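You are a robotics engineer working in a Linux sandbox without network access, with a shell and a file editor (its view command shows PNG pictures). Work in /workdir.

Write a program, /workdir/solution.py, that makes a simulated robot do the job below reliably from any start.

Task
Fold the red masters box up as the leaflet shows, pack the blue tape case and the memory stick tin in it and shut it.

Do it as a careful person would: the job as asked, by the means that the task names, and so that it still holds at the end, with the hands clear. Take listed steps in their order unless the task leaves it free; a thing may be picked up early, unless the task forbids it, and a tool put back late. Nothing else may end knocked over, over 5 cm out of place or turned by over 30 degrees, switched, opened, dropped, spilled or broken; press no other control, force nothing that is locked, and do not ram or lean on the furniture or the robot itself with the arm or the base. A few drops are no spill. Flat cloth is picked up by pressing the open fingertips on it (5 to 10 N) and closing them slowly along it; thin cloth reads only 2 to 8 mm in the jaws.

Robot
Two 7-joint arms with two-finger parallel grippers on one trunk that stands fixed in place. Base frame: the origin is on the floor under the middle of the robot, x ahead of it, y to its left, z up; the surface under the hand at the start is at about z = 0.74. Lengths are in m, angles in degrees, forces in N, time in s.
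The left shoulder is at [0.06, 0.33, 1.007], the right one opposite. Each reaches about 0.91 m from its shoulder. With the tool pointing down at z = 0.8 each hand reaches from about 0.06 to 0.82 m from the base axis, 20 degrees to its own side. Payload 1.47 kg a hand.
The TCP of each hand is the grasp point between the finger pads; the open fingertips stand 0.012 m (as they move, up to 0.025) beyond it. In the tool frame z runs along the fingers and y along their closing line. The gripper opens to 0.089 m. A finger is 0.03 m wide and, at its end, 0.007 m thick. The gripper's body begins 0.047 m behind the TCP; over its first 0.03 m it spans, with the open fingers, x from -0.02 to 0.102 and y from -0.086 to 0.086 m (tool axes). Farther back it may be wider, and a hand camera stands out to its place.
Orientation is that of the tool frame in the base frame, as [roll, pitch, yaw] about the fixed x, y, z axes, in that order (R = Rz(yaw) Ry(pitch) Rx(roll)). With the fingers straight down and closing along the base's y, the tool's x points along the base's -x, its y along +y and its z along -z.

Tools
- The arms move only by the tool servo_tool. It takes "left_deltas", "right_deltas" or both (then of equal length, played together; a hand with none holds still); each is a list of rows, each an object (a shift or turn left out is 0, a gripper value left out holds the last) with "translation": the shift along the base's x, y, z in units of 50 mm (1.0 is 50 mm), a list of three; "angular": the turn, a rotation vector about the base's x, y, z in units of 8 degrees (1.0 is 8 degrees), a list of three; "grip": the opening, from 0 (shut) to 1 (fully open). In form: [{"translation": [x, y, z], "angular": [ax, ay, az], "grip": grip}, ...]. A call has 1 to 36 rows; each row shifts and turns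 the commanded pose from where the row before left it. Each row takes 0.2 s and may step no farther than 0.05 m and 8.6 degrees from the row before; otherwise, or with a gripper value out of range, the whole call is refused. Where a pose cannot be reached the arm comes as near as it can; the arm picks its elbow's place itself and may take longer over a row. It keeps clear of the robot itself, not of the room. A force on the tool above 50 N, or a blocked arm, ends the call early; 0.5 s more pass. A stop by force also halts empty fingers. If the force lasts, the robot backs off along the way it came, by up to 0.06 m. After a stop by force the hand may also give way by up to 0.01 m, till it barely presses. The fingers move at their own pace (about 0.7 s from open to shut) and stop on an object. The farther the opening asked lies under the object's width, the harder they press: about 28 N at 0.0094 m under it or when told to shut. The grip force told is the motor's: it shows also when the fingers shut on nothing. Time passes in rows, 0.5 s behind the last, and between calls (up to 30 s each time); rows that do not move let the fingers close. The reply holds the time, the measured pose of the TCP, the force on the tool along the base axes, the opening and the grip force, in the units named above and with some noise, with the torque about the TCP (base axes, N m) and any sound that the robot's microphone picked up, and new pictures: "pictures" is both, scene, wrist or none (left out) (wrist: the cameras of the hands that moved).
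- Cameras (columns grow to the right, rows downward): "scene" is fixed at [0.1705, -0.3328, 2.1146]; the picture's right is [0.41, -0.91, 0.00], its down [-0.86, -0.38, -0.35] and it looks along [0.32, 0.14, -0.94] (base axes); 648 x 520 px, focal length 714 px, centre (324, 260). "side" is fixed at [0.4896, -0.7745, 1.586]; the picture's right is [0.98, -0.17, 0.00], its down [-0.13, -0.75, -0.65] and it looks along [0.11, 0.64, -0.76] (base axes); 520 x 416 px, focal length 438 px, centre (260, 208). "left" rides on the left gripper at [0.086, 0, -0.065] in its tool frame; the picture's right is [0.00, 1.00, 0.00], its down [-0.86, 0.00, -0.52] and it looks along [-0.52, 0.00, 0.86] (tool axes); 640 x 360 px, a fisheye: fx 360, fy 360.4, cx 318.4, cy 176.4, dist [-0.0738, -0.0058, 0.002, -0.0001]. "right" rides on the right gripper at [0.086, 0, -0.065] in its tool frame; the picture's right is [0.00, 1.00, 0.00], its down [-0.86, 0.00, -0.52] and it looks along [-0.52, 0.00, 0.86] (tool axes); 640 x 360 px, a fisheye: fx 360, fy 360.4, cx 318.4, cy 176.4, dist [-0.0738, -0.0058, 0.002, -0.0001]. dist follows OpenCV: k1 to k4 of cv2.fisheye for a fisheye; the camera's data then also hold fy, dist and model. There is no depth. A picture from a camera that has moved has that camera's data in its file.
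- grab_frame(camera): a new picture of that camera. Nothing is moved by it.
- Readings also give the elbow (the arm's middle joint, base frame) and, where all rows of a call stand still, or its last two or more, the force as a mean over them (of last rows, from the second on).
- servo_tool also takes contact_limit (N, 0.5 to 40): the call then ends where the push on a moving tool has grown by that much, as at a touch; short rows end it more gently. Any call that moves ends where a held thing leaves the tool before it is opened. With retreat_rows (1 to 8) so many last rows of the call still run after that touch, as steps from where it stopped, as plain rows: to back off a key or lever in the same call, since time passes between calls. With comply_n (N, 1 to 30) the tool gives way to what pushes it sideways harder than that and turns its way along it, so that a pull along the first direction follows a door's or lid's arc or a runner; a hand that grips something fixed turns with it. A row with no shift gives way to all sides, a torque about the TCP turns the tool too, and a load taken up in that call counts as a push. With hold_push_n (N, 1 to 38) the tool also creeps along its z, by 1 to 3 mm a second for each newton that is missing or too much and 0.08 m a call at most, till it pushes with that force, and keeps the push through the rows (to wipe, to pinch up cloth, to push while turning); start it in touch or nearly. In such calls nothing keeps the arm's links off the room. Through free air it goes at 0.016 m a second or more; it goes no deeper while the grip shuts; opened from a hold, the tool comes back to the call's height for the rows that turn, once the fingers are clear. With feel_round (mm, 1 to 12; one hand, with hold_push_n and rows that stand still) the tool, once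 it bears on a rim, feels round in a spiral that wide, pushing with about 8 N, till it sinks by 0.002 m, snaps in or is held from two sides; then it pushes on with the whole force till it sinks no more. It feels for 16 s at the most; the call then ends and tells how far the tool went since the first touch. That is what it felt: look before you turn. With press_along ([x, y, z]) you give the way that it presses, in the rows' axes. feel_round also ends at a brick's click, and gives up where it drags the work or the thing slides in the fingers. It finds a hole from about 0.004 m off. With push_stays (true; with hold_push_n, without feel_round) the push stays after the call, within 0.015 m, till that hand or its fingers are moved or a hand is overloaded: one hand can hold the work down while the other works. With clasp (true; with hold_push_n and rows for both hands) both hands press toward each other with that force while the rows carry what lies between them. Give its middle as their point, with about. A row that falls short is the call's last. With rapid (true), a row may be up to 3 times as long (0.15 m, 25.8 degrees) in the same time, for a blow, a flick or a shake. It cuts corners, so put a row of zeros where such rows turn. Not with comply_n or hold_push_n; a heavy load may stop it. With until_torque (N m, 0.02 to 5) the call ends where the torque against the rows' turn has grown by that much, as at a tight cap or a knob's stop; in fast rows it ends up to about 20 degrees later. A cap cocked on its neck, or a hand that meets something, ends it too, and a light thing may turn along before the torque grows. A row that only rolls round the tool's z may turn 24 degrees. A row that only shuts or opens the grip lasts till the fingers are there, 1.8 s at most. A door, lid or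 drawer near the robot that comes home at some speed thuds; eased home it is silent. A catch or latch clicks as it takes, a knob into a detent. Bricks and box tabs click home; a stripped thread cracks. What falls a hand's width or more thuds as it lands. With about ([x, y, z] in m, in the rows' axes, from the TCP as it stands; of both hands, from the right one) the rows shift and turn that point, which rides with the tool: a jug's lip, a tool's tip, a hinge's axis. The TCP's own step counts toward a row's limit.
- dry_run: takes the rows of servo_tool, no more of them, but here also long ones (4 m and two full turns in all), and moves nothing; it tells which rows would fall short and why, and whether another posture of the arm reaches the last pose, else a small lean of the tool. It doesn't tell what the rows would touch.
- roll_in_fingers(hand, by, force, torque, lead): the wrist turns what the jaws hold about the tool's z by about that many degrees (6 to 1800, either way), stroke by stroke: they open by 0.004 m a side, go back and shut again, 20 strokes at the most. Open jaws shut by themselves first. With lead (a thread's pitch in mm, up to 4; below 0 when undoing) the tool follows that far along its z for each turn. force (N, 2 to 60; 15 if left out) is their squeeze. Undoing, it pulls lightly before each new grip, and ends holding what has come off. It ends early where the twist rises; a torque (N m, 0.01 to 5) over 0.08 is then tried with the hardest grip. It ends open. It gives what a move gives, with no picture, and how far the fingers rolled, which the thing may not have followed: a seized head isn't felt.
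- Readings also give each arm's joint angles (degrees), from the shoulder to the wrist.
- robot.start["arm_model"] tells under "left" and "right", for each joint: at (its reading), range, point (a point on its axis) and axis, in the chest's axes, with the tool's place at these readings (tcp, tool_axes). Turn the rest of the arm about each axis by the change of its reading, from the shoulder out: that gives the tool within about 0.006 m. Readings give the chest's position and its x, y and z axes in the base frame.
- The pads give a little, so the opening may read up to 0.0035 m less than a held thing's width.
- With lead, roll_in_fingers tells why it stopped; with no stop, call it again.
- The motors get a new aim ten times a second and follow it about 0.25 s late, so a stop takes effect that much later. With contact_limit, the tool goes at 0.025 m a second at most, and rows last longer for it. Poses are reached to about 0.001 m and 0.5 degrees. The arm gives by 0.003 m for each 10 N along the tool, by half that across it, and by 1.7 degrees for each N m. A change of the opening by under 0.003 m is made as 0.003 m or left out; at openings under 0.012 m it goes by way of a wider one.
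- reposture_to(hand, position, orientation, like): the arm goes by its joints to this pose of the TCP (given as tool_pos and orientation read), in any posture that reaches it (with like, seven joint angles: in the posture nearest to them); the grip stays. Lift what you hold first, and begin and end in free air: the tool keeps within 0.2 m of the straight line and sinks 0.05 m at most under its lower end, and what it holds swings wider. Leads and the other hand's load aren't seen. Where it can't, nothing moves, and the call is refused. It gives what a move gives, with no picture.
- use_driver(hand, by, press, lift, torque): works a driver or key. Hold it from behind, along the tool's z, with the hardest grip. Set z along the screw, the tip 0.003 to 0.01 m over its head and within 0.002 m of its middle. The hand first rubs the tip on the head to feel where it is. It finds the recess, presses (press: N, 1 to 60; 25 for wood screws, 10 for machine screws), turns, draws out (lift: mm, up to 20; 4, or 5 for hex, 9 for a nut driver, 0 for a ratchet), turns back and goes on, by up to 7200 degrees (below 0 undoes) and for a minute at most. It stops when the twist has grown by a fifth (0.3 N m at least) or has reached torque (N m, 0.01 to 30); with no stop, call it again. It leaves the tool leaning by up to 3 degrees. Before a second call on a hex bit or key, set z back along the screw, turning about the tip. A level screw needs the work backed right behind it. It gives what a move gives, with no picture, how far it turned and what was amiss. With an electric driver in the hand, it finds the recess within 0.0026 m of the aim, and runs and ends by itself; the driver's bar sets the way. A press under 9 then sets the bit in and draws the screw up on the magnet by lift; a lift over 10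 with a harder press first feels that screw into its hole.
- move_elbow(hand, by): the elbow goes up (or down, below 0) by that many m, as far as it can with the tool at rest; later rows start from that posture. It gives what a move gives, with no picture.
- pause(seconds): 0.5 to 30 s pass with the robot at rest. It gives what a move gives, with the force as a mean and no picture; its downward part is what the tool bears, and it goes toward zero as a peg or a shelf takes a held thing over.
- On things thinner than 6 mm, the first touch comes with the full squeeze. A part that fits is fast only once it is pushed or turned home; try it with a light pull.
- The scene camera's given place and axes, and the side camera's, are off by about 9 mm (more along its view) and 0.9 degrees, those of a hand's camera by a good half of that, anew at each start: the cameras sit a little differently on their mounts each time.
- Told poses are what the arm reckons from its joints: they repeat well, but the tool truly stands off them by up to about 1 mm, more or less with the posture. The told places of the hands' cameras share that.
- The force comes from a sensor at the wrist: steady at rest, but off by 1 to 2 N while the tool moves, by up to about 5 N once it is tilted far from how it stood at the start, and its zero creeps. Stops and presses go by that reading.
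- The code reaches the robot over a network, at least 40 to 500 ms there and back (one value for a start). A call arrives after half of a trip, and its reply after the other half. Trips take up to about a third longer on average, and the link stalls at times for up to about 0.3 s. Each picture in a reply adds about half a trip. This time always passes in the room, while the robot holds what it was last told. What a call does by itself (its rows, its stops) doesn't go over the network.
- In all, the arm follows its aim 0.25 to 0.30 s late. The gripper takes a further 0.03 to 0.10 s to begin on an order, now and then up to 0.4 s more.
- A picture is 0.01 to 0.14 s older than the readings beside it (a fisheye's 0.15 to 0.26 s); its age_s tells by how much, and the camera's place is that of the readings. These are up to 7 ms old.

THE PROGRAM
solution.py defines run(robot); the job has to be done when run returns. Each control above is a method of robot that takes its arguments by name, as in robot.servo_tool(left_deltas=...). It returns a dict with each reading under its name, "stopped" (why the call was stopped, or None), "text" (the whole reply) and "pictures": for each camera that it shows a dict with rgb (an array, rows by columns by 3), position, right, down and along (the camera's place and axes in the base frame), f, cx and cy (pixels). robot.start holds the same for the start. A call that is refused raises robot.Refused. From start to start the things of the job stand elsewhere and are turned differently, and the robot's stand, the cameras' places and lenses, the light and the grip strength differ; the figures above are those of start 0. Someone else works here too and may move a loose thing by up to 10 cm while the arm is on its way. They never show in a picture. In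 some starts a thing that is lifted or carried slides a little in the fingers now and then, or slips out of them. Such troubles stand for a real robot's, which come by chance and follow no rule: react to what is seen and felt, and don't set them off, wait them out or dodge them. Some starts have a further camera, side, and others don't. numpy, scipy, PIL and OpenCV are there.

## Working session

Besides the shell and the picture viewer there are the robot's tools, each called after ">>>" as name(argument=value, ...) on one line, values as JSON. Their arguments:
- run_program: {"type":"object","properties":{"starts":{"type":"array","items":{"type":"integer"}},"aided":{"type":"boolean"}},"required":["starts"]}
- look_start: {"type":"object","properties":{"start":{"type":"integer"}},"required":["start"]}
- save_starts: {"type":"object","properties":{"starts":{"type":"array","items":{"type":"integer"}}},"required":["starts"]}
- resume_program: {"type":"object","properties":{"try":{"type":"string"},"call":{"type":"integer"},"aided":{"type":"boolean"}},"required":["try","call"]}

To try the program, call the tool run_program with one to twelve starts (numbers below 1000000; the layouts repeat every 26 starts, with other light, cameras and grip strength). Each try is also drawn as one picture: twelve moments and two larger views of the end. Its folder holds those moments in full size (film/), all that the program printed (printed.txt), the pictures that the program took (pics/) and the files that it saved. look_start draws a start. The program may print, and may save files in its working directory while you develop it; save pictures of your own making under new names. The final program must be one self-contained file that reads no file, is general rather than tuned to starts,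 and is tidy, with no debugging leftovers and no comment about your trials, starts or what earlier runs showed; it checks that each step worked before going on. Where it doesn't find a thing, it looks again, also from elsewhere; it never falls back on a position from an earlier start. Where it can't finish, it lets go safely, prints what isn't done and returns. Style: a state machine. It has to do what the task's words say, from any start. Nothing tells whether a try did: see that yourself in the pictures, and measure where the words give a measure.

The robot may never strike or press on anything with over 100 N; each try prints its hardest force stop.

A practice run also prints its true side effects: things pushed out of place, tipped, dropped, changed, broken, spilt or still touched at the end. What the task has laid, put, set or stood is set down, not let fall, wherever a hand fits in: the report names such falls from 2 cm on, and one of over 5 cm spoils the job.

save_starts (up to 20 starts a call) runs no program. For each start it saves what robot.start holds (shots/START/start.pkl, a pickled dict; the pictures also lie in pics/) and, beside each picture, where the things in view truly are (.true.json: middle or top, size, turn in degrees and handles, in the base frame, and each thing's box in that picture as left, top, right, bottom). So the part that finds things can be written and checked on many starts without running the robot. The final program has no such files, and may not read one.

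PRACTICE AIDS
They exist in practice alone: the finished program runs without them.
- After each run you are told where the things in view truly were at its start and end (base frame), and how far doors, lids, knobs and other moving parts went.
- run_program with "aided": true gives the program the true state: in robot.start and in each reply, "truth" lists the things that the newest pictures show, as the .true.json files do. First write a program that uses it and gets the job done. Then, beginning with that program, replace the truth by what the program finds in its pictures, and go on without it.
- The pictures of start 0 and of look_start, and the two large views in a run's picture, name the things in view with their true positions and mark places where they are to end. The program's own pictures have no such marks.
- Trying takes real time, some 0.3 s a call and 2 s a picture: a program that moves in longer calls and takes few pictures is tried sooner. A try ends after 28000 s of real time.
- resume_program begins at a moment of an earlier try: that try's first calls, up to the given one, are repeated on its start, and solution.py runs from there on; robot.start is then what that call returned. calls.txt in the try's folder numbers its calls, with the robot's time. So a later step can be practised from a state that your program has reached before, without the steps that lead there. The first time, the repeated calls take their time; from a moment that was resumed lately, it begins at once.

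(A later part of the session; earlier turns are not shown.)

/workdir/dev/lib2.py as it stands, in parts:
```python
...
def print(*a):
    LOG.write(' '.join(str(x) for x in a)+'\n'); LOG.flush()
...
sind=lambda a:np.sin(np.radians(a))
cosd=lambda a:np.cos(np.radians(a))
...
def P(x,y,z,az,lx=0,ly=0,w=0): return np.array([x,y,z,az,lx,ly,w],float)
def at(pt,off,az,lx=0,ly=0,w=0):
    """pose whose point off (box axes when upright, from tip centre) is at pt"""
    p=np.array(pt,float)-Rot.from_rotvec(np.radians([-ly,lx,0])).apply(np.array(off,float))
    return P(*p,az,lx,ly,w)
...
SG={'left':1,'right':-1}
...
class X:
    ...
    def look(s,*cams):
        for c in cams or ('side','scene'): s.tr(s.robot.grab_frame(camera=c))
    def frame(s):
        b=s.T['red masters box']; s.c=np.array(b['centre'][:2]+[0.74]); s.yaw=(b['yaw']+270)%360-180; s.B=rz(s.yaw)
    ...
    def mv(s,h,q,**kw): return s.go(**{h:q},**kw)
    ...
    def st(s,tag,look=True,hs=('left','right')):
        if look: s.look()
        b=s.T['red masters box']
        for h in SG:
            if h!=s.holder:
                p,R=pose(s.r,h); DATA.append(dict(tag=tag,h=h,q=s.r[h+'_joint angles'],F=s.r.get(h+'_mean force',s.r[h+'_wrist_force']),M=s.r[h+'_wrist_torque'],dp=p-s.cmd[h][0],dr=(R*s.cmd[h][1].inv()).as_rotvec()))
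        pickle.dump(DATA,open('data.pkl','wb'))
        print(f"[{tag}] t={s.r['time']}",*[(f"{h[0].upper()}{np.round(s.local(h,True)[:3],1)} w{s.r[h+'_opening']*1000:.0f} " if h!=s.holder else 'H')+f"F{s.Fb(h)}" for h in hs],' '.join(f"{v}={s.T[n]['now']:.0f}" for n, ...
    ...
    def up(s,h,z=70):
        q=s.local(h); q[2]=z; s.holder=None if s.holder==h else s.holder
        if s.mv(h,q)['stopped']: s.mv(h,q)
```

```bash
cd /workdir && cat dev/lib2.py && cat dev/steps2.py dev/steps3.py dev/e9.py dev/e12.py
```

```text
import numpy as np, cv2, time, pickle
from scipy.spatial.transform import Rotation as Rot
LOG=open('log.txt','w')
def print(*a):
    LOG.write(' '.join(str(x) for x in a)+'\n'); LOG.flush()
np.set_printoptions(suppress=True,precision=2,linewidth=200)
DOWN=Rot.from_euler('xyz',[180,0,0],degrees=True)   # camera toward +x
def rz(a): return Rot.from_euler('z',a,degrees=True)
sind=lambda a:np.sin(np.radians(a))
cosd=lambda a:np.cos(np.radians(a))
def tiplen(w): return 12+np.sqrt(55**2-(35.465-(88.9-w)/2)**2)-42.04
def orient(az,lx=0,ly=0): return Rot.from_rotvec(np.radians([-ly,lx,0]))*rz(az)*DOWN
def P(x,y,z,az,lx=0,ly=0,w=0): return np.array([x,y,z,az,lx,ly,w],float)
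def at(pt,off,az,lx=0,ly=0,w=0):
    """pose whose point off (box axes when upright, from tip centre) is at pt"""
    p=np.array(pt,float)-Rot.from_rotvec(np.radians([-ly,lx,0])).apply(np.array(off,float))
    return P(*p,az,lx,ly,w)
def pose(r,h):
    return np.array(r[h+'_tool_pos']), Rot.from_euler('xyz',r[h+'_orientation'],degrees=True)
class Kin:
    def __init__(s,start,h):
        m=start['arm_model'][h]; c=np.array(start['chest position']); A=np.array(start['chest axes']).T
        s.at=np.radians(m['at']); s.lim=np.radians(m['range'])
        s.pt=np.array(m['point'])@A.T+c; s.ax=np.array(m['axis'])@A.T; s.ax/=np.linalg.norm(s.ax,axis=1)[:,None]
        s.tcp=A@np.array(m['tcp'])+c; s.R=Rot.from_matrix(A@np.array(m['tool_axes']).T).as_matrix()
    def fk(s,q):
        R=np.eye(3); t=np.zeros(3); P=[];Z=[]
        for i in range(7):
            P.append(R@s.pt[i]+t); Z.append(R@s.ax[i])
            Ri=Rot.from_rotvec(s.ax[i]*(q[i]-s.at[i])).as_matrix()
            t=R@(s.pt[i]-Ri@s.pt[i])+t; R=R@Ri
        return R@s.tcp+t,R@s.R,np.array(P),np.array(Z)
    def ik(s,p,R,q):
        q=np.array(q,float)
        for i in range(60):
            p0,R0,Pt,Z=s.fk(q)
            e=np.r_[p-p0,0.3*(R*Rot.from_matrix(R0).inv()).as_rotvec()]
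            J=np.vstack([np.cross(Z,p0-Pt).T,0.3*Z.T])
            q+=np.clip(J.T@np.linalg.solve(J@J.T+1e-4*np.eye(6),e),-.3,.3)
        return q
SG={'left':1,'right':-1}
SHORT={'left side':'LS','right side':'RS','left front ear':'LF','right front ear':'RF','left back ear':'LB','right back ear':'RB','front wall':'FW','wall top':'WT','inner wall':'IW','back wall':'BW','lid':'LID','left lid wing':'LW','right lid wing':'RW','lid flap':'FL'}
DATA=[]
class X:
    def __init__(s,robot):
        s.last={}; s.holder=None; s.robot=robot; s.r=robot.start; s.T={}; s.upd(s.r)
        s.cmd={h:pose(s.r,h) for h in SG}; s.w={h:s.r[h+'_opening']*1000 for h in SG}
        if 'red masters box' not in s.T: s.look()
        s.frame()
    def upd(s,r):
        s.r=r; s.tr(r)
    def tr(s,r):
        for t in r.get('truth') or []: s.T[t['name'].replace('red masters box ','')]=t
    def look(s,*cams):
        for c in cams or ('side','scene'): s.tr(s.robot.grab_frame(camera=c))
    def frame(s):
        b=s.T['red masters box']; s.c=np.array(b['centre'][:2]+[0.74]); s.yaw=(b['yaw']+270)%360-180; s.B=rz(s.yaw)
    def sync(s,h): s.cmd[h]=pose(s.r,h)
    def world(s,q):
        R=s.B*orient(*q[3:6])
        return s.c+s.B.apply(q[:3]/1000)-R.apply([0,0,tiplen(q[6])/1000]),R
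    def local(s,h,meas=False):
        p,R=pose(s.r,h) if meas else s.cmd[h]
        w=s.r[h+'_opening']*1000 if meas else s.w[h]
        t=s.B.inv().apply(p+R.apply([0,0,tiplen(w)/1000])-s.c)*1000
        Rb=s.B.inv()*R; u=-Rb.apply([0,0,1]); a=np.degrees(np.arccos(np.clip(u[2],-1,1))); l=u[:2]/max(1e-9,np.hypot(*u[:2]))*a
        v=(Rot.from_rotvec(np.radians([-l[1],l[0],0])).inv()*Rb).apply([1,0,0])
        az=np.degrees(np.arctan2(v[1],v[0])); mid=-35*SG[h]-s.yaw
        return P(*t,(az-mid+180)%360-180+mid,*l,w)
    def home(s,h,q):
        p,R=s.world(q); sg=SG[h]
        k=Kin(s.robot.start,h)
        q0=np.radians([35,10,0,110,0,60,sg*(q[3]+s.yaw)+35])
        like=np.degrees(k.ik(p,R,q0))
        s.upd(s.robot.reposture_to(hand=h,position=list(p),orientation=list(R.as_euler('xyz',degrees=True)),like=list(like)))
        s.sync(h)
    def go(s,left=None,right=None,step=45,astep=8,still=0,**kw):
        W={h:(w if isinstance(w,list) else [w]) for h,w in (('left',left),('right',right)) if w is not None}
        K=max(len(w) for w in W.values())
        rows={h:[] for h in W}; cur={h:s.local(h) for h in W}
        for k in range(K):
            seg={h:(cur[h],w[min(k,len(w)-1)]) for h,w in W.items()}
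            n=int(max(max(1,np.ceil((np.linalg.norm(b[:3]-a[:3])+0.45*np.linalg.norm(b[4:6]-a[4:6]))/step-1e-6),np.ceil(np.linalg.norm(b[3:6]-a[3:6])/astep-1e-6)) for a,b in seg.values()))
            for h,(a,b) in seg.items():
                for i in range(1,n+1):
                    q=a+(b-a)*i/n; p1,R1=s.world(q); p0,R0=s.cmd[h]
                    o={'translation':list((p1-p0)/0.05),'angular':list(np.degrees((R1*R0.inv()).as_rotvec())/8)}
                    if abs(q[6]-s.w[h])>1e-6: o['grip']=float(np.clip(q[6]/88.9,0,1))
                    rows[h].append(o); s.cmd[h]=(p1,R1); s.w[h]=q[6]
                cur[h]=b
        for h in rows: rows[h]+=[{'translation':[0,0,0]}]*still
        N=len(next(iter(rows.values())))
        pic=kw.pop('pictures','none')
        for i in range(0,N,36):
            r=s.robot.servo_tool(**{h+'_deltas':v[i:i+36] for h,v in rows.items()},pictures=pic if i+36>=N else 'none',**kw)
            s.upd(r)
            for l in r['text'].split('\n'):
                if any(k in l for k in ('reach','sound','heard','clear','click')): print('   !',l[:200])
            if r['stopped']:
                if 'as was asked' not in r['stopped']: print('   STOP',r['stopped'][:200])
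                if 'passed its limit' in r['stopped']: raise RuntimeError('force stop')
                break
        if r['stopped'] or 'out of reach' in r['text'] or 'hold_push_n' in kw:
            for h in rows: s.sync(h)
        return r
    def mv(s,h,q,**kw): return s.go(**{h:q},**kw)
    def Fb(s,h):
        return np.round(s.B.inv().apply(s.r.get(h+'_mean force',s.r[h+'_wrist_force'])),1)
    def st(s,tag,look=True,hs=('left','right')):
        if look: s.look()
        b=s.T['red masters box']
        for h in SG:
            if h!=s.holder:
                p,R=pose(s.r,h); DATA.append(dict(tag=tag,h=h,q=s.r[h+'_joint angles'],F=s.r.get(h+'_mean force',s.r[h+'_wrist_force']),M=s.r[h+'_wrist_torque'],dp=p-s.cmd[h][0],dr=(R*s.cmd[h][1].inv()).as_rotvec()))
        pickle.dump(DATA,open('data.pkl','wb'))
        print(f"[{tag}] t={s.r['time']}",*[(f"{h[0].upper()}{np.round(s.local(h,True)[:3],1)} w{s.r[h+'_opening']*1000:.0f} " if h!=s.holder else 'H')+f"F{s.Fb(h)}" for h in hs],' '.join(f"{v}={s.T[n]['now']:.0f}" for n,v in SHORT.items() if n in s.T and abs(s.T[n]['now']-s.last.get(n,0))>0.9 and not s.last.update({n:s.T[n]['now']})),np.round(s.B.inv().apply(np.array(b['centre'])-s.c)*1000),b['yaw'],b['tilt'])
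    def hold(s,h,q,n=35,bias=(0,0)):
        u=q.copy(); u[2]=60; d=q.copy(); d[2]=5+15*abs(sind(q[5]))
        s.mv(h,[u,d],still=1)
        rad=s.cmd[h][0][:2]-np.array([0.06,0.33*SG[h]]); rad/=np.linalg.norm(rad)
        F=-0.35*n*np.r_[rad,0]+s.B.apply([bias[0],bias[1],0])
        v=F/1.5/50/6
        z=[{'translation':[0,0,0]}]
        r=s.robot.servo_tool(**{h+'_deltas':z*3+[{'translation':list(v)}]*6+z*3},hold_push_n=n,push_stays=True,press_along=[0,0,-1])
        s.upd(r); s.sync(h); s.holder=h
        if r['stopped']: print('   STOP',r['stopped'])
    def up(s,h,z=70):
        q=s.local(h); q[2]=z; s.holder=None if s.holder==h else s.holder
        if s.mv(h,q)['stopped']: s.mv(h,q)
def side(x,h,tops=(149,)):
    g=SG[h]; az=90*g
    T=lambda y,z:P(0,g*(y+15),z,az)
    x.mv(h,[T(137,60),T(137,4)],still=1)
    x.mv(h,T(137,-6),step=2,contact_limit=2)
    z0=x.local(h,True)[2]
    pre=14
    x.mv(h,T(129.5-pre,z0-0.3),step=4,still=1)
    x.st('pre',False)
    x.mv(h,[T(91.5+(38-pre)*cosd(a),z0+(38-pre*np.interp(a,[0,50],[0,0.6]))*sind(a)) for a in range(5,56,5)])
    x.st('lifted')
    arc=lambda a,r=30:T(91.5+r*cosd(a)+1.5*sind(a),1.5+r*sind(a)-1.5*cosd(a))
    x.mv(h,[T(135,25),T(135,4)],step=15)
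    x.mv(h,[T(126,8),T(120,18),T(108,26)],step=8)
    def ang():
        q=x.local(h,True); dy=91.5-(g*q[1]-15); dz=q[2]-1.5
        return 180-np.degrees(np.arctan2(dz,dy)-1.5/np.hypot(dy,dz))
    top=tops[0]; c=top+4
    x.mv(h,[arc(a) for a in np.linspace(90,c,5)],step=8,still=8)
    for i in range(3):
        e=top-ang(); x.st(f'top {ang():.1f}')
        if e<1: break
        c+=e; x.mv(h,arc(c),still=6)
    x.upd(x.robot.pause(seconds=3)); x.st(f'top {ang():.1f}')
    x.mv(h,[arc(a) for a in np.linspace(top,90,5)]+[T(110,30),T(120,70)],step=10); x.st('side done')
def ear(x,h,e,top=145):
    g=SG[h]; az=90*g
    def T(a,z=None,r=28):
        if z is None: z=np.interp(a,[60,110,130],[6,14,7])
        u=np.array([e*cosd(a),-g*sind(a)]); n=np.array([e*sind(a),g*cosd(a)])
        c=np.array([68*e,g*93])+r*u+(1.5+abs(n[0])*7+abs(n[1])*15)*n
        return P(*c,z,az)
    x.mv(h,[T(-55,70),T(-55)])
    x.mv(h,[T(a) for a in range(-45,top+1,10)],still=12); x.st('ear in')
    x.mv(h,[T(a) for a in range(top-20,59,-20)]+[T(60,70)]); x.st('ear rel')
def carry(x,h,tx,ty,tyaw,az=0):
    g=SG[h]
    x.mv(h,[P(0,93*g,70,az,w=36),P(0,93*g,14,az,w=36),P(0,93*g,14,az,w=0)],still=4); x.st('pinched')
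    d=np.array([tx,ty,0.74])-x.c; da=tyaw-x.yaw
    k=int(max(np.linalg.norm(d)/0.02,abs(da)/5))+1
    q=x.local(h); rows=[]
    for i in range(k):
        x.c=x.c+d/k; x.yaw+=da/k; x.B=rz(x.yaw)
        p1,R1=x.world(q); p0,R0=x.cmd[h]; x.cmd[h]=(p1,R1)
        rows.append({'translation':list((p1-p0)/0.05),'angular':list(np.degrees((R1*R0.inv()).as_rotvec())/8)})
    x.upd(x.robot.servo_tool(**{h+'_deltas':rows})); print(x.r['stopped']); x.st('carried')
    x.mv(h,[P(0,93*g,14,az,w=30)],still=2); x.mv(h,[P(0,93*g,70,az,w=30),P(0,160*g,70,90*g,w=0)]); x.st('let go'); x.frame(); print(x.c,x.yaw)
def at2(pt,off,az,lx=0,ly=0,w=0):
    return at(pt,rz(az).apply(off),az,lx,ly,w)
def front(x,h,y=5):
    g=SG[h]; w=44; s=-g; y=g*y          # finger 1 (side s) lifts first
    def W(px,z1,dz,d,lx=0):
        """leading face at px; finger 1 at height z1, finger 2 lower by dz; d>0: finger 1 leads"""
        ly=-s*np.degrees(np.arcsin(dz/51))
        return at([px-25*abs(sind(d)),y,z1-dz*22/51],[15,0,0],-s*d,lx,ly,w)
    x.mv(h,[W(-160,60,0,5),W(-160,4,0,5)],still=1)
    x.mv(h,W(-160,-6,0,5),step=2,contact_limit=2)
    z0=x.local(h,True)[2]; print('z0',z0)
    X0=-152+7
    x.mv(h,W(X0,z0+1.5,0,5),step=4,still=2); x.st('pre')
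    x.mv(h,W(X0+1,z0+15,11,5),step=3,astep=3,still=2); x.st('raised')
    x.mv(h,[W(X0+1,z0+15,11,0),W(X0+1,z0+15,11,-5)],astep=3,still=2); x.st('swapped')
    x.mv(h,[W(X0+1,z0+5,0,-5),W(X0+1,z0+5,0,0)],astep=4,still=2); x.st('level')
    def arc(a):
        E=np.array([-71.5-80.5*cosd(a)-1.5*sind(a),1.5+80.5*sind(a)-1.5*cosd(a)])
        l=np.interp(a,[10,30],[0,20]); k=np.interp(a,[10,50],[8,18])
        if a<=70: return W(*(E+k*np.array([sind(l),-cosd(l)])+[np.interp(a,[10,30],[6,4]),0]),0,0,-l)
        return W(-71.5-62*cosd(a)-1.5*sind(a)+4,1.5+62*sind(a),0,0,-20)
    for aa in ((15,20),(25,30),(40,50,60),(70,80,90)):
        x.mv(h,[arc(a) for a in aa],step=6,astep=5); x.st(f'lift {aa[-1]}')
    x.mv(h,[arc(a) for a in (70,50,35)]+[W(-165,40,0,0)],step=15); x.st('rel')
def roll(x,h,y=5):
    g=SG[h]; az=90*g; w=40
    T=lambda px,z,w=w,lx=0:at([px,g*y,z],[w/2+7,0,0],az,lx,0,w)   # outer tip corner of rear finger
    U=lambda px,z,w=w,lx=0:at([px,g*y,z],[w/2,0,0],az,lx,0,w)   # pad tip corner of rear finger
    x.mv(h,[T(-150,45)])
    x.mv(h,[T(-71.5-66*cosd(a)-1.5*sind(a),1.5+66*sind(a)) for a in range(40,91,10)],step=10); x.st('wall up')
    for px,z in ((-62,68),(-54,68),(-47,67),(-41,63),(-37,56),(-35,48),(-35,38)):
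        x.mv(h,T(px,z),step=5,still=1); x.st(f'roll {px} {z}')
    r=24
    for f in (105,120,135,150,165,180):
        px=-64.7+r*sind(f)-1.5*cosd(f)
        x.mv(h,U(px,39.6+r*cosd(f)+1.5*sind(f)-2,px+73),step=4,still=2); x.st(f'roll {f}'); print(x.r[h+'_grasp_force'])
    x.mv(h,P(-68,g*y,14,az,w=0),still=3); x.st('pinch');print(x.r[h+'_opening'],x.r[h+'_grasp_force'])
    x.mv(h,P(-68,g*y,14,az,w=40),still=2); x.st('open'); x.up(h,70); x.st('up')
def run(robot):
    x=X(robot)
    x.home('left',P(0,200,150,90)); x.home('right',P(0,-200,150,-90))
    x.hold('right',P(0,-40,0,-90,w=55),bias=(0,7)); x.st('hold'); x.frame()
    side(x,'left')
    x.up('right'); x.go(right=P(0,-160,70,-90)); x.look(); x.frame()
    carry(x,'left',0.51,0.05,0)
    x.hold('left',P(0,40,0,90,w=55),bias=(0,-7)); x.st('hold'); x.frame()
    side(x,'right')
    ear(x,'right',-1); ear(x,'right',1)
    x.go(right=P(0,-160,70,-90));x.up('left'); x.go(left=P(0,160,70,90)); x.look(); x.frame()
    x.hold('right',P(0,-40,0,-90,w=55)); x.st('hold'); x.frame()
    ear(x,'left',-1); ear(x,'left',1)
    x.go(left=P(0,160,70,90));x.up('right',70); x.go(right=P(0,-160,70,-90)); x.st('end')
    x.frame()
    x.hold('left',P(30,40,0,90,0,18,w=25),bias=(-2,0)); x.st('hold'); x.frame()
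    front(x,'right'); x.frame(); roll(x,'right')
def roll(x,h,y=5):
    g=SG[h]; w=44
    C=lambda px,z,lx=0:at([px,g*y,z],[15,0,0],0,lx,0,w)
    R=lambda px,z,lx=0:at([px,g*y,z],[-15,0,0],0,lx,0,w)
    x.mv(h,[C(-150,45)])
    x.mv(h,[C(-71.5-66*cosd(a)-1.5*sind(a),1.5+66*sind(a)) for a in range(40,91,10)],step=10); x.st('wall up')
    for px,z,lx in ((-58,67,0),(-48,62,0),(-42,54,0),(-38,46,0),(-36,38,0),(-36,32,0),(-36,26,0)):
        x.mv(h,C(px,z,lx),step=5,still=1); x.st(f'roll {px} {z}')
    x.mv(h,[C(-36,39),R(-44,38)],step=6,still=1); x.st('slid')
    for f in (105,120,135,150,165,180,190,200):
        r=np.interp(f,[90,180],[21,29])
        px=-64.7+r*sind(f)-1.5*cosd(f)
        x.mv(h,R(px,max(10,39.6+r*cosd(f)+1.5*sind(f)-3)),step=4,still=2); x.st(f'roll {f}')
    x.upd(x.robot.pause(seconds=3)); x.st('held')
    x.mv(h,[R(-55,12),R(-40,20),R(-25,35),R(-20,70)],step=8); x.st('up')
def run(robot):
    x=X(robot); x.holder='left'
    x.look(); x.frame(); roll(x,'right')
```

View /workdir/start0/pics/000_scene.png

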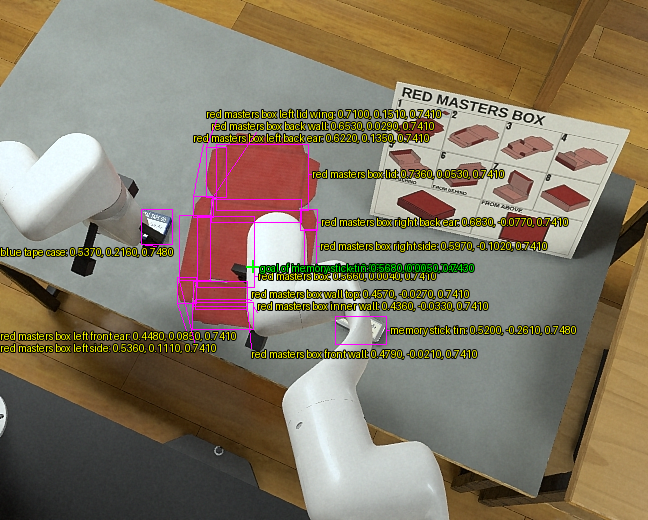

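```bash
cd /workdir && ls runs/037_start25 runs/037_start25/* | head -60; cat runs/037_start25/log.txt; cat runs/038_start25/log.txt; cat L M; ls v
```

```text
runs/037_start25/calls.txt
runs/037_start25/data.pkl
runs/037_start25/film.png
runs/037_start25/log.txt
runs/037_start25/printed.txt
runs/037_start25/solution.py

runs/037_start25:
calls.txt
data.pkl
film
film.png
log.txt
pics
printed.txt
solution.py

runs/037_start25/film:
00_210s.png
01_211s.png
02_218s.png
03_223s.png
04_227s.png
05_231s.png
06_234s.png
07_239s.png
08_244s.png
09_250s.png
10_258s.png
11_260s.png

runs/037_start25/pics:
178_scene.json
178_scene.png
179_side.json
179_side.png
180_scene.json
180_scene.png
183_side.json
183_side.png
184_scene.json
184_scene.png
186_side.json
186_side.png
187_scene.json
187_scene.png
189_side.json
189_side.png
190_scene.json
190_scene.png
192_side.json
192_side.png
193_scene.json
193_scene.png
195_side.json
195_side.png
196_scene.json
196_scene.png
198_side.json
198_side.png
[wall up] t=217.7 HF[-2.3 -1.4 35.3] R[-79.9  -4.4  66.3] w0 F[-1.6  0.6 -0.6] LS=84 RS=84 LF=90 RF=90 LB=82 RB=82 FW=91 WT=6 IW=4 [0. 0. 1.] -90.0 0
[roll -58 67] t=220.1 HF[-2.2 -1.2 35.4] R[-66.4  -3.9  66.4] w0 F[-4.1  0.6 -0.1] LF=108 RF=109 FW=92 WT=15 IW=12 [0. 0. 1.] -90.0 0
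[roll -48 62] t=222.2 HF[-2.  -1.2 35.3] R[-56.3  -3.5  62.9] w0 F[-3.7  0.   1.2] LF=109 RF=110 WT=29 [0. 0. 1.] -90.0 0
[roll -42 54] t=224.3 HF[ 0.3 -1.6 34.8] R[-50.7  -3.4  57.5] w0 F[-6.9 -1.5  5.9] WT=43 [0. 0. 1.] -89.0 0
[roll -39 46] t=226.3 HF[-2.  -1.2 35.4] R[-45.3  -3.5  49.9] w0 F[-2.8 -0.4  3.9] WT=63 [0. 0. 1.] -89.0 0
[roll -38 40] t=228.2 HF[-1.8 -1.2 35. ] R[-44.2  -3.3  45.5] w0 F[-3.5 -1.   6.7] WT=70 [0. 0. 1.] -89.0 0
[opened] t=230.7 HF[-2.  -1.1 35.1] R[-56.1  -3.5  46.6] w32 F[1.7 0.6 4.6] LF=98 RF=99 FW=89 WT=72 IW=9 [0. 0. 1.] -89.0 0
[roll 105] t=233.7 HF[-2.  -1.1 35.1] R[-53.   -3.3  41.2] w31 F[1.9 0.2 6.9] LS=85 RS=85 LF=98 RF=98 WT=77 IW=11 [0. 0. 1.] -89.0 0
0.8
[roll 120] t=235.9 HF[-1.7 -1.  34.8] R[-53.1  -3.4  40.6] w29 F[-1.1 -5.1 17.5] LS=86 RS=86 LF=101 RF=101 FW=91 WT=79 IW=9 [0. 0. 1.] -90.0 0
2.5
[roll 135] t=238.7 HF[-1.2 -1.1 34.2] R[-55.2  -3.2  40.5] w24 F[-5.4 -7.4 27.7] LS=88 RS=88 WT=83 [0. 0. 1.] -90.0 0
4.9
[roll 150] t=241.4 HF[-1.  -1.1 34.1] R[-56.3  -3.   39.5] w23 F[-7.6 -9.7 34. ] LS=89 RS=89 RF=102 WT=87 IW=6 [1. 0. 1.] -90.0 0
7.7
   STOP stopped in row 3 (right hand): the held thing left the tool; the commanded pose is now the measured one
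[roll 165] t=243.8 HF[-0.9 -1.1 33.9] R[-56.6  -2.8  41.9] w14 F[ -7.  -10.7  37.7] LF=91 RF=91 WT=83 IW=5 [1. 0. 1.] -90.0 0
0.2
[roll 180] t=247.2 HF[-0.7 -1.1 33.8] R[-62.5  -2.7  38.5] w12 F[ -8.3 -11.2  41.5] LS=90 RS=90 WT=97 IW=4 [1. 0. 1.] -90.0 0
8.1
[pinch] t=249.4 HF[-0.8 -1.  33.8] R[-61.7  -1.6  39.7] w0 F[-7.3 -9.8 42.5] IW=2 [1. 0. 1.] -90.0 0
0.0 22.1
[open] t=257.6 HF[-1.8 -0.9 35. ] R[-64.6  -0.5  19.9] w42 F[3.3 3.9 8.5] LF=89 RF=89 FW=88 IW=46 [1. 0. 1.] -90.0 0
[up] t=259.3 HF[-2.  -0.8 34.5] R[-69.1  -5.4  67.3] w39 F[0.7 0.3 0. ] RS=89 LF=87 RF=86 FW=53 WT=57 IW=24 [1. 0. 1.] -90.0 0
[wall up] t=216.3 HF[-2.3 -1.2 35.4] R[-88.3  -4.1  67.2] w44 F[-1.3 -0.5  0.5] LS=84 RS=84 LF=89 RF=89 LB=82 RB=82 FW=87 WT=4 IW=3 [0. 0. 1.] -90.0 0
[roll -58 67] t=218.6 HF[-2.1 -1.3 35.3] R[-76.3  -4.   66. ] w43 F[-4.6 -0.9  0.4] LF=105 RF=106 FW=92 WT=12 IW=9 [0. 0. 1.] -90.0 0
[roll -48 62] t=220.8 HF[-2.3 -1.3 35.3] R[-66.9  -4.   61.5] w44 F[-5.6 -1.8  1.8] LS=81 RS=82 LF=123 RF=130 FW=94 WT=29 IW=11 [0. 0. 1.] -90.0 0
[roll -42 54] t=223.3 HF[ 3.2 -1.6 37. ] R[-62.   -3.1  58.6] w45 F[-11.5  -4.6  12.5] LS=76 RS=79 LF=125 RF=138 FW=97 WT=35 IW=9 [0. 0. 1.] -89.0 0
[roll -38 46] t=225.2 HF[-2.1 -0.4 36.8] R[-54.2  -3.   48.7] w44 F[-3.3 -0.8  4.7] RS=77 LF=127 FW=98 WT=57 IW=12 [1. 0. 1.] -89.0 0
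[roll -36 38] t=227.1 HF[-2.1 -0.4 36.5] R[-53.6  -2.6  47. ] w45 F[-9.4 -4.  16.1] RS=76 LF=130 RF=136 WT=58 IW=13 [1. 0. 1.] -89.0 0
[roll -36 32] t=229.7 HF[-1.9 -0.3 35.9] R[-53.   -2.2  45.7] w46 F[-12.8  -6.9  23.5] LS=76 LF=133 RF=135 WT=60 IW=15 [1. 0. 1.] -89.0 0
[roll -36 26] t=231.6 HF[-1.7 -0.3 35.8] R[-52.5  -1.9  44.7] w46 F[-15.1  -9.3  31.8] LF=136 RF=137 [1. 0. 1.] -89.0 0
   STOP stopped in row 6 (right hand): the held thing left the tool; the commanded pose is now the measured one
[slid] t=234.4 HF[-2.6 -0.3 36.5] R[-38.3   0.2  48.6] w43 F[-1.2 -0.6  3.4] LF=133 RF=133 WT=62 IW=12 [1. 0. 1.] -89.0 0
[roll 105] t=237.4 HF[-1.6 -0.4 35.8] R[-32.4   0.8  44.1] w45 F[-14.2  -2.9  24.1] RS=78 LF=135 RF=135 WT=53 IW=29 [1. 0. 1.] -89.0 0
[roll 120] t=239.5 HF[-1.2 -0.4 35.4] R[-32.4   1.3  43.2] w46 F[-17.1  -5.6  32.4] LS=78 LF=137 RF=137 WT=54 [1. 0. 1.] -89.0 0
[roll 135] t=241.6 HF[-1.1 -0.3 35.3] R[-32.4   1.2  42.8] w46 F[-15.   -5.9  39.3] RS=79 LF=139 RF=138 WT=56 IW=27 [1. 0. 1.] -89.0 0
[roll 150] t=243.8 HF[-1.  -0.3 35.2] R[-32.1   1.   42.5] w48 F[-11.4  -6.8  44.9] LS=79 LF=140 RF=140 WT=58 IW=25 [1. 0. 1.] -89.0 0
[roll 165] t=246.0 HF[-1.1 -0.2 35.4] R[-32.1   0.9  42.2] w48 F[-5.1 -8.  48.3] RS=80 LF=142 RF=141 WT=61 IW=23 [1. 0. 1.] -89.0 0
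[roll 180] t=248.1 HF[-1.7 -0.1 35.9] R[-32.5   0.1  42.2] w48 F[ 5.8 -5.7 44.1] LS=81 LF=143 RF=142 FW=96 WT=64 IW=20 [1. 0. 1.] -89.0 0
   STOP stopped in row 4 (right hand): the arm was blocked; the commanded pose is now the measured one
[roll 190] t=250.7 HF[-2.  -0.1 36.2] R[-33.4   0.2  44.2] w41 F[11.6 -3.9 41.6] RS=81 LF=125 RF=124 FW=94 [1. 0. 1.] -89.0 0
   STOP stopped in row 1 (right hand): the held thing left the tool; the commanded pose is now the measured one
[roll 200] t=252.4 HF[-2.4  0.  36.5] R[-30.8   0.9  46.5] w44 F[-0.4  0.1  2.7] LF=118 RF=116 WT=63 IW=21 [1. 0. 1.] -89.0 0
[held] t=256.7 HF[-2.4 -0.  36.7] R[-30.8   0.9  46.5] w44 F[-0.3  0.1  2.5]  [1. 0. 1.] -89.0 0
   STOP stopped in row 16 (left hand): the held thing left the tool; the commanded pose is now the measured one
[up] t=262.2 HF[ 4.9 -1.4 35.8] R[-18.7  -4.2  60. ] w44 F[-4.4 -1.1 -0.1] LS=83 RS=83 LF=84 RF=84 FW=57 WT=36 IW=13 [1. 1. 1.] -89.0 0
#!/bin/bash
d=$(ls -d /workdir/runs/* | sort -V | tail -1); echo $d; cut -c1-${1:-250} $d/log.txt
#!/usr/bin/env python3
# montage of the last run's pictures: ./M cam [cols] [scale] [first] [count]
import sys,glob,cv2,numpy as np
run=sorted(glob.glob('/workdir/runs/*'))[-1]
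a=sys.argv[1:]+[None]*5
fs=sorted(glob.glob(f'{run}/pics/*_{a[0]}.png'),key=lambda f:int(f.split('/')[-1].split('_')[0])); cols=int(a[1] or 3); sc=float(a[2] or .75)
fs=fs[int(a[3] or 0):][:int(a[4] or 12)]
ims=[]
for f in fs:
    im=cv2.resize(cv2.imread(f),None,fx=sc,fy=sc,interpolation=cv2.INTER_AREA); cv2.putText(im,f.split('/')[-1][:-4],(4,14),0,.5,(0,255,255),1); ims.append(im)
while len(ims)%cols: ims.append(ims[0]*0)
cv2.imwrite('/workdir/v/m.png',np.vstack([np.hstack(ims[i:i+cols]) for i in range(0,len(ims),cols)]))
a.png
b.png
m.png
o1.png
o2.png
sheet0.png
sheet18.png
sheet9.png
```

```bash
cd /workdir && tail -3 runs/037_start25/calls.txt | cut -c1-200; cat runs/035_start25/log.txt | cut -c1-220 | head -60
cat > dev/e13.py <<'EOF'
def chain(fw,wt,iw,r,off=1.5):
    d=lambda a:np.array([-cosd(a),sind(a)])
    a=fw+wt+iw
    return np.array([-71.5,1.5])+38.1*d(fw)+6.8*d(fw+wt)+r*d(a)+off*d(a-90)
def roll2(x,h,y=5):
    g=SG[h]; az=90*g
    def R(p,l,w): return at([p[0],g*y,p[1]],[w/2,0,0],az,l,0,w)
    r=21
    x.mv(h,[R((-80,85),-20,40),R(chain(53,57,24,r,6),-20,40)],still=1); x.st('above')
    for fw in (60,70,80,88):
        x.mv(h,R(chain(fw,57,24,r),-20,40),step=5,still=1); x.st(f'fw {fw}')
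    for wt,iw,l,pre,r in ((70,24,-20,1,21),(85,24,-18,2,21),(90,35,-15,3,22),(90,50,-10,4,24),(90,65,-5,3,26),(90,80,0,2,28),(90,90,0,2,28)):
        p=chain(88,wt,iw,r,1.5-pre)
        w=max(0,(p[0]+75.5)/cosd(l))
        x.mv(h,R(p,l,w),step=4,astep=3,still=2); x.st(f'roll {wt} {iw} w{w:.0f}'); print(x.r[h+'_grasp_force'])
    x.mv(h,P(-68,g*y,12,az,w=0),still=3); x.st('pinch');print(x.r[h+'_opening'],x.r[h+'_grasp_force'])
    x.mv(h,P(-68,g*y,12,az,w=40),still=2); x.st('open'); x.up(h,70); x.st('up')
def run(robot):
    x=X(robot); x.holder='left'
    x.look(); x.frame(); roll2(x,'right')
EOF
cat dev/lib2.py dev/e13.py > solution.py
```

```text
198 259.3 s servo_tool
199 259.5 s grab_frame
200 259.8 s grab_frame
[hold] t=16.9 L[ -0.6 199.8 163.1] w89 F[-0.  0. -0.] HF[-4.7 -8.6 34.7]  [1. 1. 1.] -96.0 0
[pre] t=23.1 L[  0.  144.2   0.4] w0 F[-4.6 16.3  6.3] HF[-4.3 -7.5 34.4]  [1. 0. 1.] -96.0 0
[lifted] t=26.0 L[  0.3 134.2  26.6] w0 F[-4.9 16.8  8.2] HF[-4.3 -7.8 34.4] LS=44 [1. 0. 1.] -96.0 0
[top 142.5] t=34.5 L[ 1.6 82.8 21.6] w0 F[-4.1  5.   9.5] HF[-4.  -7.5 34.2] LS=142 LF=-17 LB=-17 [1. 0. 1.] -96.0 0
[top 146.1] t=37.3 L[ 1.6 81.5 20.1] w0 F[-3.9  5.7 10.9] HF[-3.9 -7.5 34.1] LS=146 LF=-26 LB=-26 [1. 0. 1.] -96.0 0
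[top 147.9] t=40.0 L[ 1.7 81.  19.3] w0 F[-3.7  5.2 11.4] HF[-3.8 -7.4 34.1] LS=147 LF=-30 LB=-30 [1. 0. 1.] -96.0 0
[top 151.1] t=46.4 L[ 1.7 80.1 17.8] w0 F[-2.6  4.4  9.6] HF[-3.6 -7.3 33.9] LS=151 LF=-47 LB=-47 [1. 0. 1.] -96.0 0
[side done] t=50.9 L[  0.  135.6  68.6] w0 F[ 0.   0.  -0.1] HF[-3.7 -7.  34. ] LS=89 LF=-22 LB=-22 [1. 0. 1.] -96.0 0
   STOP stopped in row 2 (right hand): the held thing left the tool; the commanded pose is now the measured one
[pinched] t=62.1 L[ 0.7 93.8 13.3] w3 F[-0.  0.  0.] R[  -1.3 -160.4   70.2] w0 F[ 0.2 -0.3 -0. ]  [-0.  2.  2.] -96.0 0
None
[carried] t=64.3 L[ 0.6 94.1 13.2] w3 F[-0.2 -0.2  0.1] R[  34.  -215.4   70.2] w0 F[ 0.2 -0.4 -0.1]  [0. 2. 2.] -90.0 0
[let go] t=70.0 L[  0.7 160.6  69. ] w0 F[-0.1  0.  -0.1] R[  34.  -215.4   70.2] w0 F[ 0.2 -0.5 -0.1]  [0. 2. 2.] -90.0 0
[0.51 0.05 0.74] 0.0
[hold] t=75.6 HF[-4.1  7.8 34.5] R[  33.5 -217.4   70.6] w0 F[ 0.4 -0.3 -0.1]  [ 1. -1.  1.] -90.0 0
[pre] t=81.7 HF[-3.6  7.9 34.8] R[   0.7 -143.8    0.4] w0 F[ -5.4 -18.9   8.8]  [0. 0. 1.] -90.0 0
[lifted] t=84.8 HF[-3.4  8.1 34.8] R[   1.4 -133.8   26.2] w0 F[ -4.6 -19.4   9.5] RS=43 [0. 1. 1.] -90.0 0
[top 143.0] t=93.4 HF[-3.3  7.8 34.8] R[  2.  -82.7  21.3] w0 F[-1.7 -6.5  8.4] RS=142 RF=-16 RB=-16 [0. 1. 1.] -90.0 0
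[top 147.2] t=96.2 HF[-3.2  7.8 34.6] R[  1.8 -81.5  19.4] w0 F[-2.9 -7.1 11.4] RS=146 RF=-28 RB=-28 [1. 1. 1.] -90.0 0
[top 148.9] t=98.9 HF[-3.   7.7 34.6] R[  2.  -81.   18.7] w0 F[-2.8 -6.7 11.4] RS=148 RF=-33 RB=-33 [1. 1. 1.] -90.0 0
[top 150.5] t=103.1 HF[-3.   7.7 34.6] R[  2.2 -80.6  17.9] w0 F[-1.9 -5.7 10. ] RS=149 RF=-41 RB=-41 [1. 1. 1.] -90.0 0
[side done] t=106.9 HF[-3.1  7.5 34.8] R[   0.9 -135.7   69.8] w0 F[ 0.4 -0.5 -0.1] RS=88 RF=-19 RB=-19 [1. 0. 1.] -90.0 0
[ear in] t=116.9 HF[-2.8  6.9 34.5] R[-53.7 -63.3   6.8] w0 F[ 0.2  0.1 -0. ] RS=86 RF=148 [1. 0. 1.] -90.0 0
[ear rel] t=119.4 HF[-2.4  6.7 34. ] R[-93.5 -77.1  69.5] w0 F[ 0.5 -0.5  0.6] RS=84 RF=84 [1. 0. 1.] -90.0 0
[ear in] t=129.3 HF[-2.5  6.3 34.1] R[ 56.8 -62.8   6.8] w0 F[0.9 0.2 0.4] RS=86 RB=146 [1. 0. 1.] -90.0 0
[ear rel] t=131.8 HF[-2.5  6.2 34.1] R[ 96.1 -76.7  69.4] w0 F[ 0.4 -0.6 -0.6] RS=84 RB=82 [ 1. -1.  1.] -90.0 0
   STOP stopped in row 2 (left hand): the held thing left the tool; the commanded pose is now the measured one
[hold] t=143.9 L[ -1.9 160.8  70.3] w0 F[-0.1 -0.   0. ] HF[-3.8 -2.5 34.2]  [1. 1. 1.] -90.0 0
[ear in] t=153.2 L[-55.6  62.    7.6] w0 F[-0.5 -0.7  0.4] HF[-3.9 -2.5 34.8] LS=87 LF=145 [0. 1. 1.] -90.0 0
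[ear rel] t=155.8 L[-95.8  76.2  70.4] w0 F[ 0.  -0.1  0.2] HF[-3.7 -2.4 34.7] LS=84 LF=82 [0. 1. 1.] -90.0 0
[ear in] t=165.6 L[55.1 62.2  7. ] w0 F[ 0.2 -0.7  0.3] HF[-3.6 -2.  34.7] LS=87 LB=145 [0. 1. 1.] -90.0 0
[ear rel] t=168.9 L[95.  76.4 69.6] w0 F[-0.2 -0.1  0.1] HF[-3.4 -1.9 34.6] LS=84 LB=82 [1. 1. 1.] -90.0 0
   STOP stopped in row 2 (right hand): the held thing left the tool; the commanded pose is now the measured one
[end] t=174.4 L[  0.3 159.5  69.1] w0 F[ 0.  -0.1  0.1] R[   0.1 -159.9   69.8] w0 F[ 0.4  0.1 -0.6]  [0. 0. 2.] -90.0 0
[hold] t=180.0 HF[-2.4 -1.5 34.4] R[  -0.2 -160.2   70.3] w0 F[ 0.5 -0.  -0.2]  [2. 0. 1.] -90.0 0
z0 0.5538152889144055
[pre] t=187.6 HF[-3.2 -1.2 35.9] R[-169.2   -4.2    0.9] w43 F[-9.  -0.9  2.2]  [0. 0. 1.] -90.0 0
[raised] t=190.3 HF[-3.  -1.3 35.8] R[-167.8   -4.2    8.4] w43 F[-7.6  0.1  0.3] FW=5 WT=4 IW=3 [0. 0. 1.] -90.0 0
[swapped] t=192.8 HF[-2.5 -1.4 35.6] R[-167.5   -5.1    8.4] w44 F[-8.3 -0.6  0.3]  [1. 0. 1.] -90.0 0
[level] t=195.8 HF[-2.2 -1.4 35.4] R[-165.3   -4.9    3.4] w44 F[-7.9 -1.2  0.5]  [1. 0. 1.] -90.0 0
[lift 20] t=197.9 HF[-2.2 -1.4 35.5] R[-160.4   -5.    12.7] w43 F[-5.5 -2.  -0.1] FW=11 WT=8 IW=7 [1. 0. 1.] -90.0 0
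[lift 30] t=200.0 HF[-2.1 -1.3 35.5] R[-152.4   -4.5   21.9] w44 F[-5.6 -1.   0.2] FW=16 WT=13 IW=11 [1. 0. 1.] -90.0 0
[lift 60] t=203.2 HF[-2.4 -1.3 35.6] R[-118.2   -4.1   48.3] w44 F[-1.5 -0.1 -0.5] FW=54 WT=9 IW=8 [1. 0. 1.] -90.0 0
[lift 90] t=205.9 HF[-2.3 -1.4 35.5] R[-84.1  -3.9  58.4] w44 F[-1.2  0.7 -0.6] LF=89 RF=89 FW=88 WT=6 IW=5 [1. 0. 1.] -90.0 0
[rel] t=210.1 HF[-2.5 -1.3 35.6] R[-179.9   -4.9   40.2] w44 F[ 0.7 -0.1 -0.2] LF=82 RF=84 FW=44 WT=1 IW=1 [1. 0. 1.] -90.0 0
[wall up] t=217.1 HF[-2.2 -1.3 35.4] R[-99.9  -4.5  67.8] w40 F[-1.4  0.2 -0.8] LS=84 LF=90 RF=90 FW=91 WT=6 IW=4 [0. 0. 1.] -90.0 0
[roll -62 68] t=219.2 HF[-2.3 -1.3 35.4] R[-90.4  -4.   68.3] w40 F[-2.2 -0.1 -0.8] WT=9 IW=7 [0. 0. 1.] -90.0 0
[roll -54 68] t=221.2 HF[-2.2 -1.2 35.4] R[-82.7  -3.5  68. ] w41 F[-2.7  0.8 -0.5] LF=96 RF=96 WT=12 IW=10 [0. 0. 1.] -90.0 0
[roll -47 67] t=223.2 HF[-2.2 -1.2 35.2] R[-75.6  -3.8  67.7] w41 F[-3.3  0.5 -0.4] LF=103 RF=104 FW=92 WT=14 IW=12 [0. 0. 1.] -90.0 0
[roll -41 63] t=225.1 HF[-2.1 -1.3 35.2] R[-69.4  -3.7  64.7] w42 F[-3.   0.2  0.9] LF=106 RF=106 WT=18 [0. 0. 1.] -90.0 0
[roll -37 56] t=227.0 HF[-2.  -1.1 35.1] R[-63.3  -3.7  60.3] w42 F[-1.1 -0.2  3.2] LS=83 WT=23 IW=13 [0. 0. 1.] -90.0 0
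[roll -35 48] t=229.1 HF[-2.  -1.3 35.3] R[-60.4  -3.1  52.8] w43 F[-0.5 -0.3  4.4] LF=104 WT=27 [0. 0. 1.] -90.0 0
[roll -35 38] t=231.0 HF[-2.  -1.2 35.4] R[-60.   -2.4  42.9] w43 F[-0.2  0.3  4.9] LF=104 RF=104 WT=34 [0. 0. 1.] -90.0 0
[roll 105] t=233.2 HF[-0.8 -1.5 34.7] R[-58.   -2.8  40.2] w34 F[-6.3 -2.6 11.2] RS=83 LF=108 RF=110 WT=35 IW=11 [0. 0. 1.] -90.0 0
2.7
[roll 120] t=235.3 HF[ 0.5 -1.7 34.3] R[-59.5  -1.7  38. ] w32 F[-10.6  -5.6  18.9] LF=120 RF=123 FW=93 [0. 0. 1.] -90.0 0
3.8
   STOP stopped in row 4 (left hand): the held thing left the tool; the commanded pose is now the measured one
[roll 135] t=237.8 HF[ 1.2 -1.2 34.7] R[-62.4  -0.4  30.1] w29 F[-8.1 -1.9 13.6] LS=79 LF=98 RF=103 FW=92 WT=40 [1. 0. 1.] -89.0 0
6.1
```

>>> resume_program(try="037_start25", call=200, aided=true)

```text
start 25: the program ran to its end; ended at 294 s after 47 calls; force stops 0; side effects: mb box is still touched; picture: runs/039_start25/film.png
truly, at the start (base frame, m): red masters box middle [0.56, -0.007, 0.741], turned -96.0 degrees; blue tape case middle [0.416, 0.279, 0.748], turned -84.0 degrees; red masters box inside top [0.562, -0.007, 0.743], turned -96.0 degrees; memory stick tin middle [0.495, -0.238, 0.748], turned -86.0 degrees; red masters box right front ear middle [0.458, -0.108, 0.741], turned to 0.0 degrees (shut 90.0, open 0.0); red masters box right side middle [0.549, -0.117, 0.741], turned to 0.0 degrees (shut 90.0, open 0.0); red masters box right back ear middle [0.639, -0.126, 0.741], turned to 0.0 degrees (shut 90.0, open 0.0); red masters box left front ear middle [0.479, 0.112, 0.741], turned to 0.0 degrees (shut 90.0, open 0.0); red masters box front wall middle [0.469, 0.002, 0.741], turned to -0.0 degrees (shut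 90.0, open 0.0); red masters box wall top middle [0.447, 0.004, 0.741], turned to 0.0 degrees (shut 90.0, open 0.0); red masters box inner wall middle [0.425, 0.006, 0.741], turned to 0.0 degrees (shut 90.0, open 0.0); red masters box left side middle [0.571, 0.103, 0.741], turned to 0.0 degrees (shut 90.0, open 0.0); red masters box back wall middle [0.65, -0.016, 0.741], turned to 0.0 degrees (shut 90.0, open 0.0); red masters box right lid wing middle [0.728, -0.125, 0.741], turned to 0.0 degrees (shut 90.0, open 0.0); red masters box left back ear middle [0.66, 0.094, 0.741], turned to 0.0 degrees (shut 90.0, open 0.0); box leaflet middle [0.776, -0.38, 0.873], turned -74.0 degrees
truly, at the end (base frame, m): red masters box middle [0.517, 0.051, 0.741], turned -90.0 degrees; blue tape case middle [0.416, 0.279, 0.748], turned -84.0 degrees; red masters box inside top [0.518, 0.051, 0.743], turned -90.0 degrees; memory stick tin middle [0.495, -0.238, 0.748], turned -86.0 degrees; red masters box inner wall middle [0.44, 0.051, 0.789], turned to 33.5 degrees (shut 90.0, open 0.0); red masters box left back ear middle [0.588, 0.122, 0.76], turned to 81.8 degrees (shut 90.0, open 0.0); red masters box left side middle [0.516, 0.143, 0.761], turned to 89.6 degrees (shut 90.0, open 0.0); red masters box wall top middle [0.424, 0.051, 0.775], turned to 57.1 degrees (shut 90.0, open 0.0); red masters box front wall middle [0.434, 0.051, 0.757], turned to 53.3 degrees (shut 90.0, open 0.0); red masters box back wall middle [0.607, 0.052, 0.741], turned to 0.1 degrees (shut 90.0, open 0.0); red masters box right front ear middle [0.447, -0.018, 0.761], turned to 85.9 degrees (shut 90.0, open 0.0); red masters box left front ear middle [0.447, 0.119, 0.761], turned to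 86.6 degrees (shut 90.0, open 0.0); red masters box right back ear middle [0.588, -0.019, 0.761], turned to 82.4 degrees (shut 90.0, open 0.0); red masters box right side middle [0.517, -0.041, 0.761], turned to 88.7 degrees (shut 90.0, open 0.0); red masters box lid middle [0.693, 0.052, 0.742], turned to -0.1 degrees (shut 90.0, open 0.0); red masters box left lid wing middle [0.695, 0.153, 0.742], turned to 0.0 degrees (shut 90.0, open 0.0)
truly, parts that move: red masters box right front ear turns from 90 (shut) to 0 (open) degrees: 0 at the start, 0 to 110.7 on the way, 85.9 at the end; red masters box right side turns from 90 (shut) to 0 (open) degrees: 0 at the start, 0 to 90.3 on the way, 88.7 at the end; red masters box right back ear turns from 90 (shut) to 0 (open) degrees: 0 at the start, 0 to 82.4 on the way, 82.4 at the end; red masters box left front ear turns from 90 (shut) to 0 (open) degrees: 0 at the start, 0 to 109.6 on the way, 86.6 at the end; red masters box front wall turns from 90 (shut) to 0 (open) degrees: -0 at the start, -0 to 92.3 on the way, 53.3 at the end; red masters box wall top turns from 90 (shut) to 0 (open) degrees: 0 at the start, 0 to 97.4 on the way, 57.1 at the end; red masters box inner wall turns from 90 (shut) to 0 (open) degrees: 0 at the start, 0 to 60.9 on the way, 33.5 at the end; red masters box left side turns from 90 (shut) to 0 (open) degrees: 0 at the start, 0 to 90.3 on the way, 89.6 at the end
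```

```bash
cd /workdir && ./L
```

```text
/workdir/runs/039_start25
[above] t=262.3 HF[-1.9 -0.7 35.2] R[-100.9   -4.7   50.7] w39 F[ 1.1  0.1 -0.1] LS=90 RS=89 LF=87 RF=86 LB=82 RB=82 FW=53 WT=57 IW=24 [0. 0. 1.] -90.0 0
[fw 60] t=264.4 HF[-2.  -0.9 35.3] R[-91.5  -4.6  48.3] w39 F[ 0.6 -0.1  0.6] FW=59 WT=61 [0. 0. 1.] -90.0 0
[fw 70] t=266.4 HF[-1.9 -0.9 35. ] R[-81.6  -4.9  47.9] w39 F[0.8 0.  0.7] RF=87 FW=65 WT=63 [0. 0. 1.] -90.0 0
[fw 80] t=268.4 HF[-1.9 -0.9 35.1] R[-73.5  -4.8  45.2] w38 F[0.4 0.3 0.6] LF=88 FW=71 WT=66 [0. 0. 1.] -90.0 0
[fw 88] t=270.3 HF[-1.8 -0.8 35. ] R[-66.5  -4.8  42.2] w39 F[ 0.4 -0.1  1. ] RF=88 FW=76 WT=68 IW=25 [0. 0. 1.] -90.0 0
[roll 70 24 w32] t=272.4 HF[-1.9 -0.8 35. ] R[-61.8  -4.3  36.9] w32 F[-0.   0.6  1.2] LF=89 FW=83 WT=72 IW=27 [0. 0. 1.] -90.0 0
1.0
[roll 85 24 w31] t=275.0 HF[-1.9 -0.8 35. ] R[-62.   -4.2  29.1] w32 F[0.8 0.4 2.2] WT=84 IW=30 [0. 0. 1.] -90.0 0
0.8
   STOP stopped in row 4 (right hand): the held thing left the tool; the commanded pose is now the measured one
[roll 90 35 w28] t=277.4 HF[-1.9 -0.8 34.9] R[-61.6  -4.1  25.3] w28 F[ 1.  -0.6  4.7] RF=89 FW=85 WT=89 IW=36 [0. 0. 1.] -90.0 0
1.6
   STOP stopped in row 5 (right hand): the held thing left the tool; the commanded pose is now the measured one
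[roll 90 50 w24] t=280.3 HF[-1.8 -0.8 34.9] R[-61.7  -4.4  21.5] w26 F[0.8 0.1 5.2] RS=90 FW=87 WT=95 IW=42 [0. 0. 1.] -90.0 0
1.8
   STOP stopped in row 5 (right hand): the held thing left the tool; the commanded pose is now the measured one
[roll 90 65 w20] t=283.0 HF[-1.9 -0.8 35. ] R[-63.6  -4.1  18.1] w21 F[ 3.7 -0.   6.5] WT=97 IW=52 [0. 0. 1.] -90.0 0
2.9
[roll 90 80 w15] t=285.3 HF[-1.9 -0.8 34.9] R[-65.   -4.   17.6] w19 F[ 4.2 -0.6  8.3] FW=88 IW=59 [0. 0. 1.] -90.0 0
13.4
[roll 90 90 w10] t=287.2 HF[-2.  -0.8 35. ] R[-64.6  -3.9  17.4] w19 F[6.6 0.2 8.6]  [0. 0. 1.] -90.0 0
27.2
[pinch] t=289.3 HF[-1.8 -0.8 34.8] R[-64.8  -3.8  17.4] w18 F[ 2.9 -1.3 10.3] WT=96 IW=61 [0. 0. 1.] -90.0 0
0.0185 27.8
[open] t=291.9 HF[-2.  -0.8 35. ] R[-67.5  -4.5  12.5] w40 F[2.3 1.3 2.2] IW=51 [0. 0. 1.] -90.0 0
[up] t=293.8 HF[-1.7 -0.8 34.8] R[-68.3  -5.3  69.8] w40 F[1.1 0.1 0.1] RS=89 LF=87 RF=86 FW=53 WT=57 IW=34 [0. 0. 1.] -90.0 0
```

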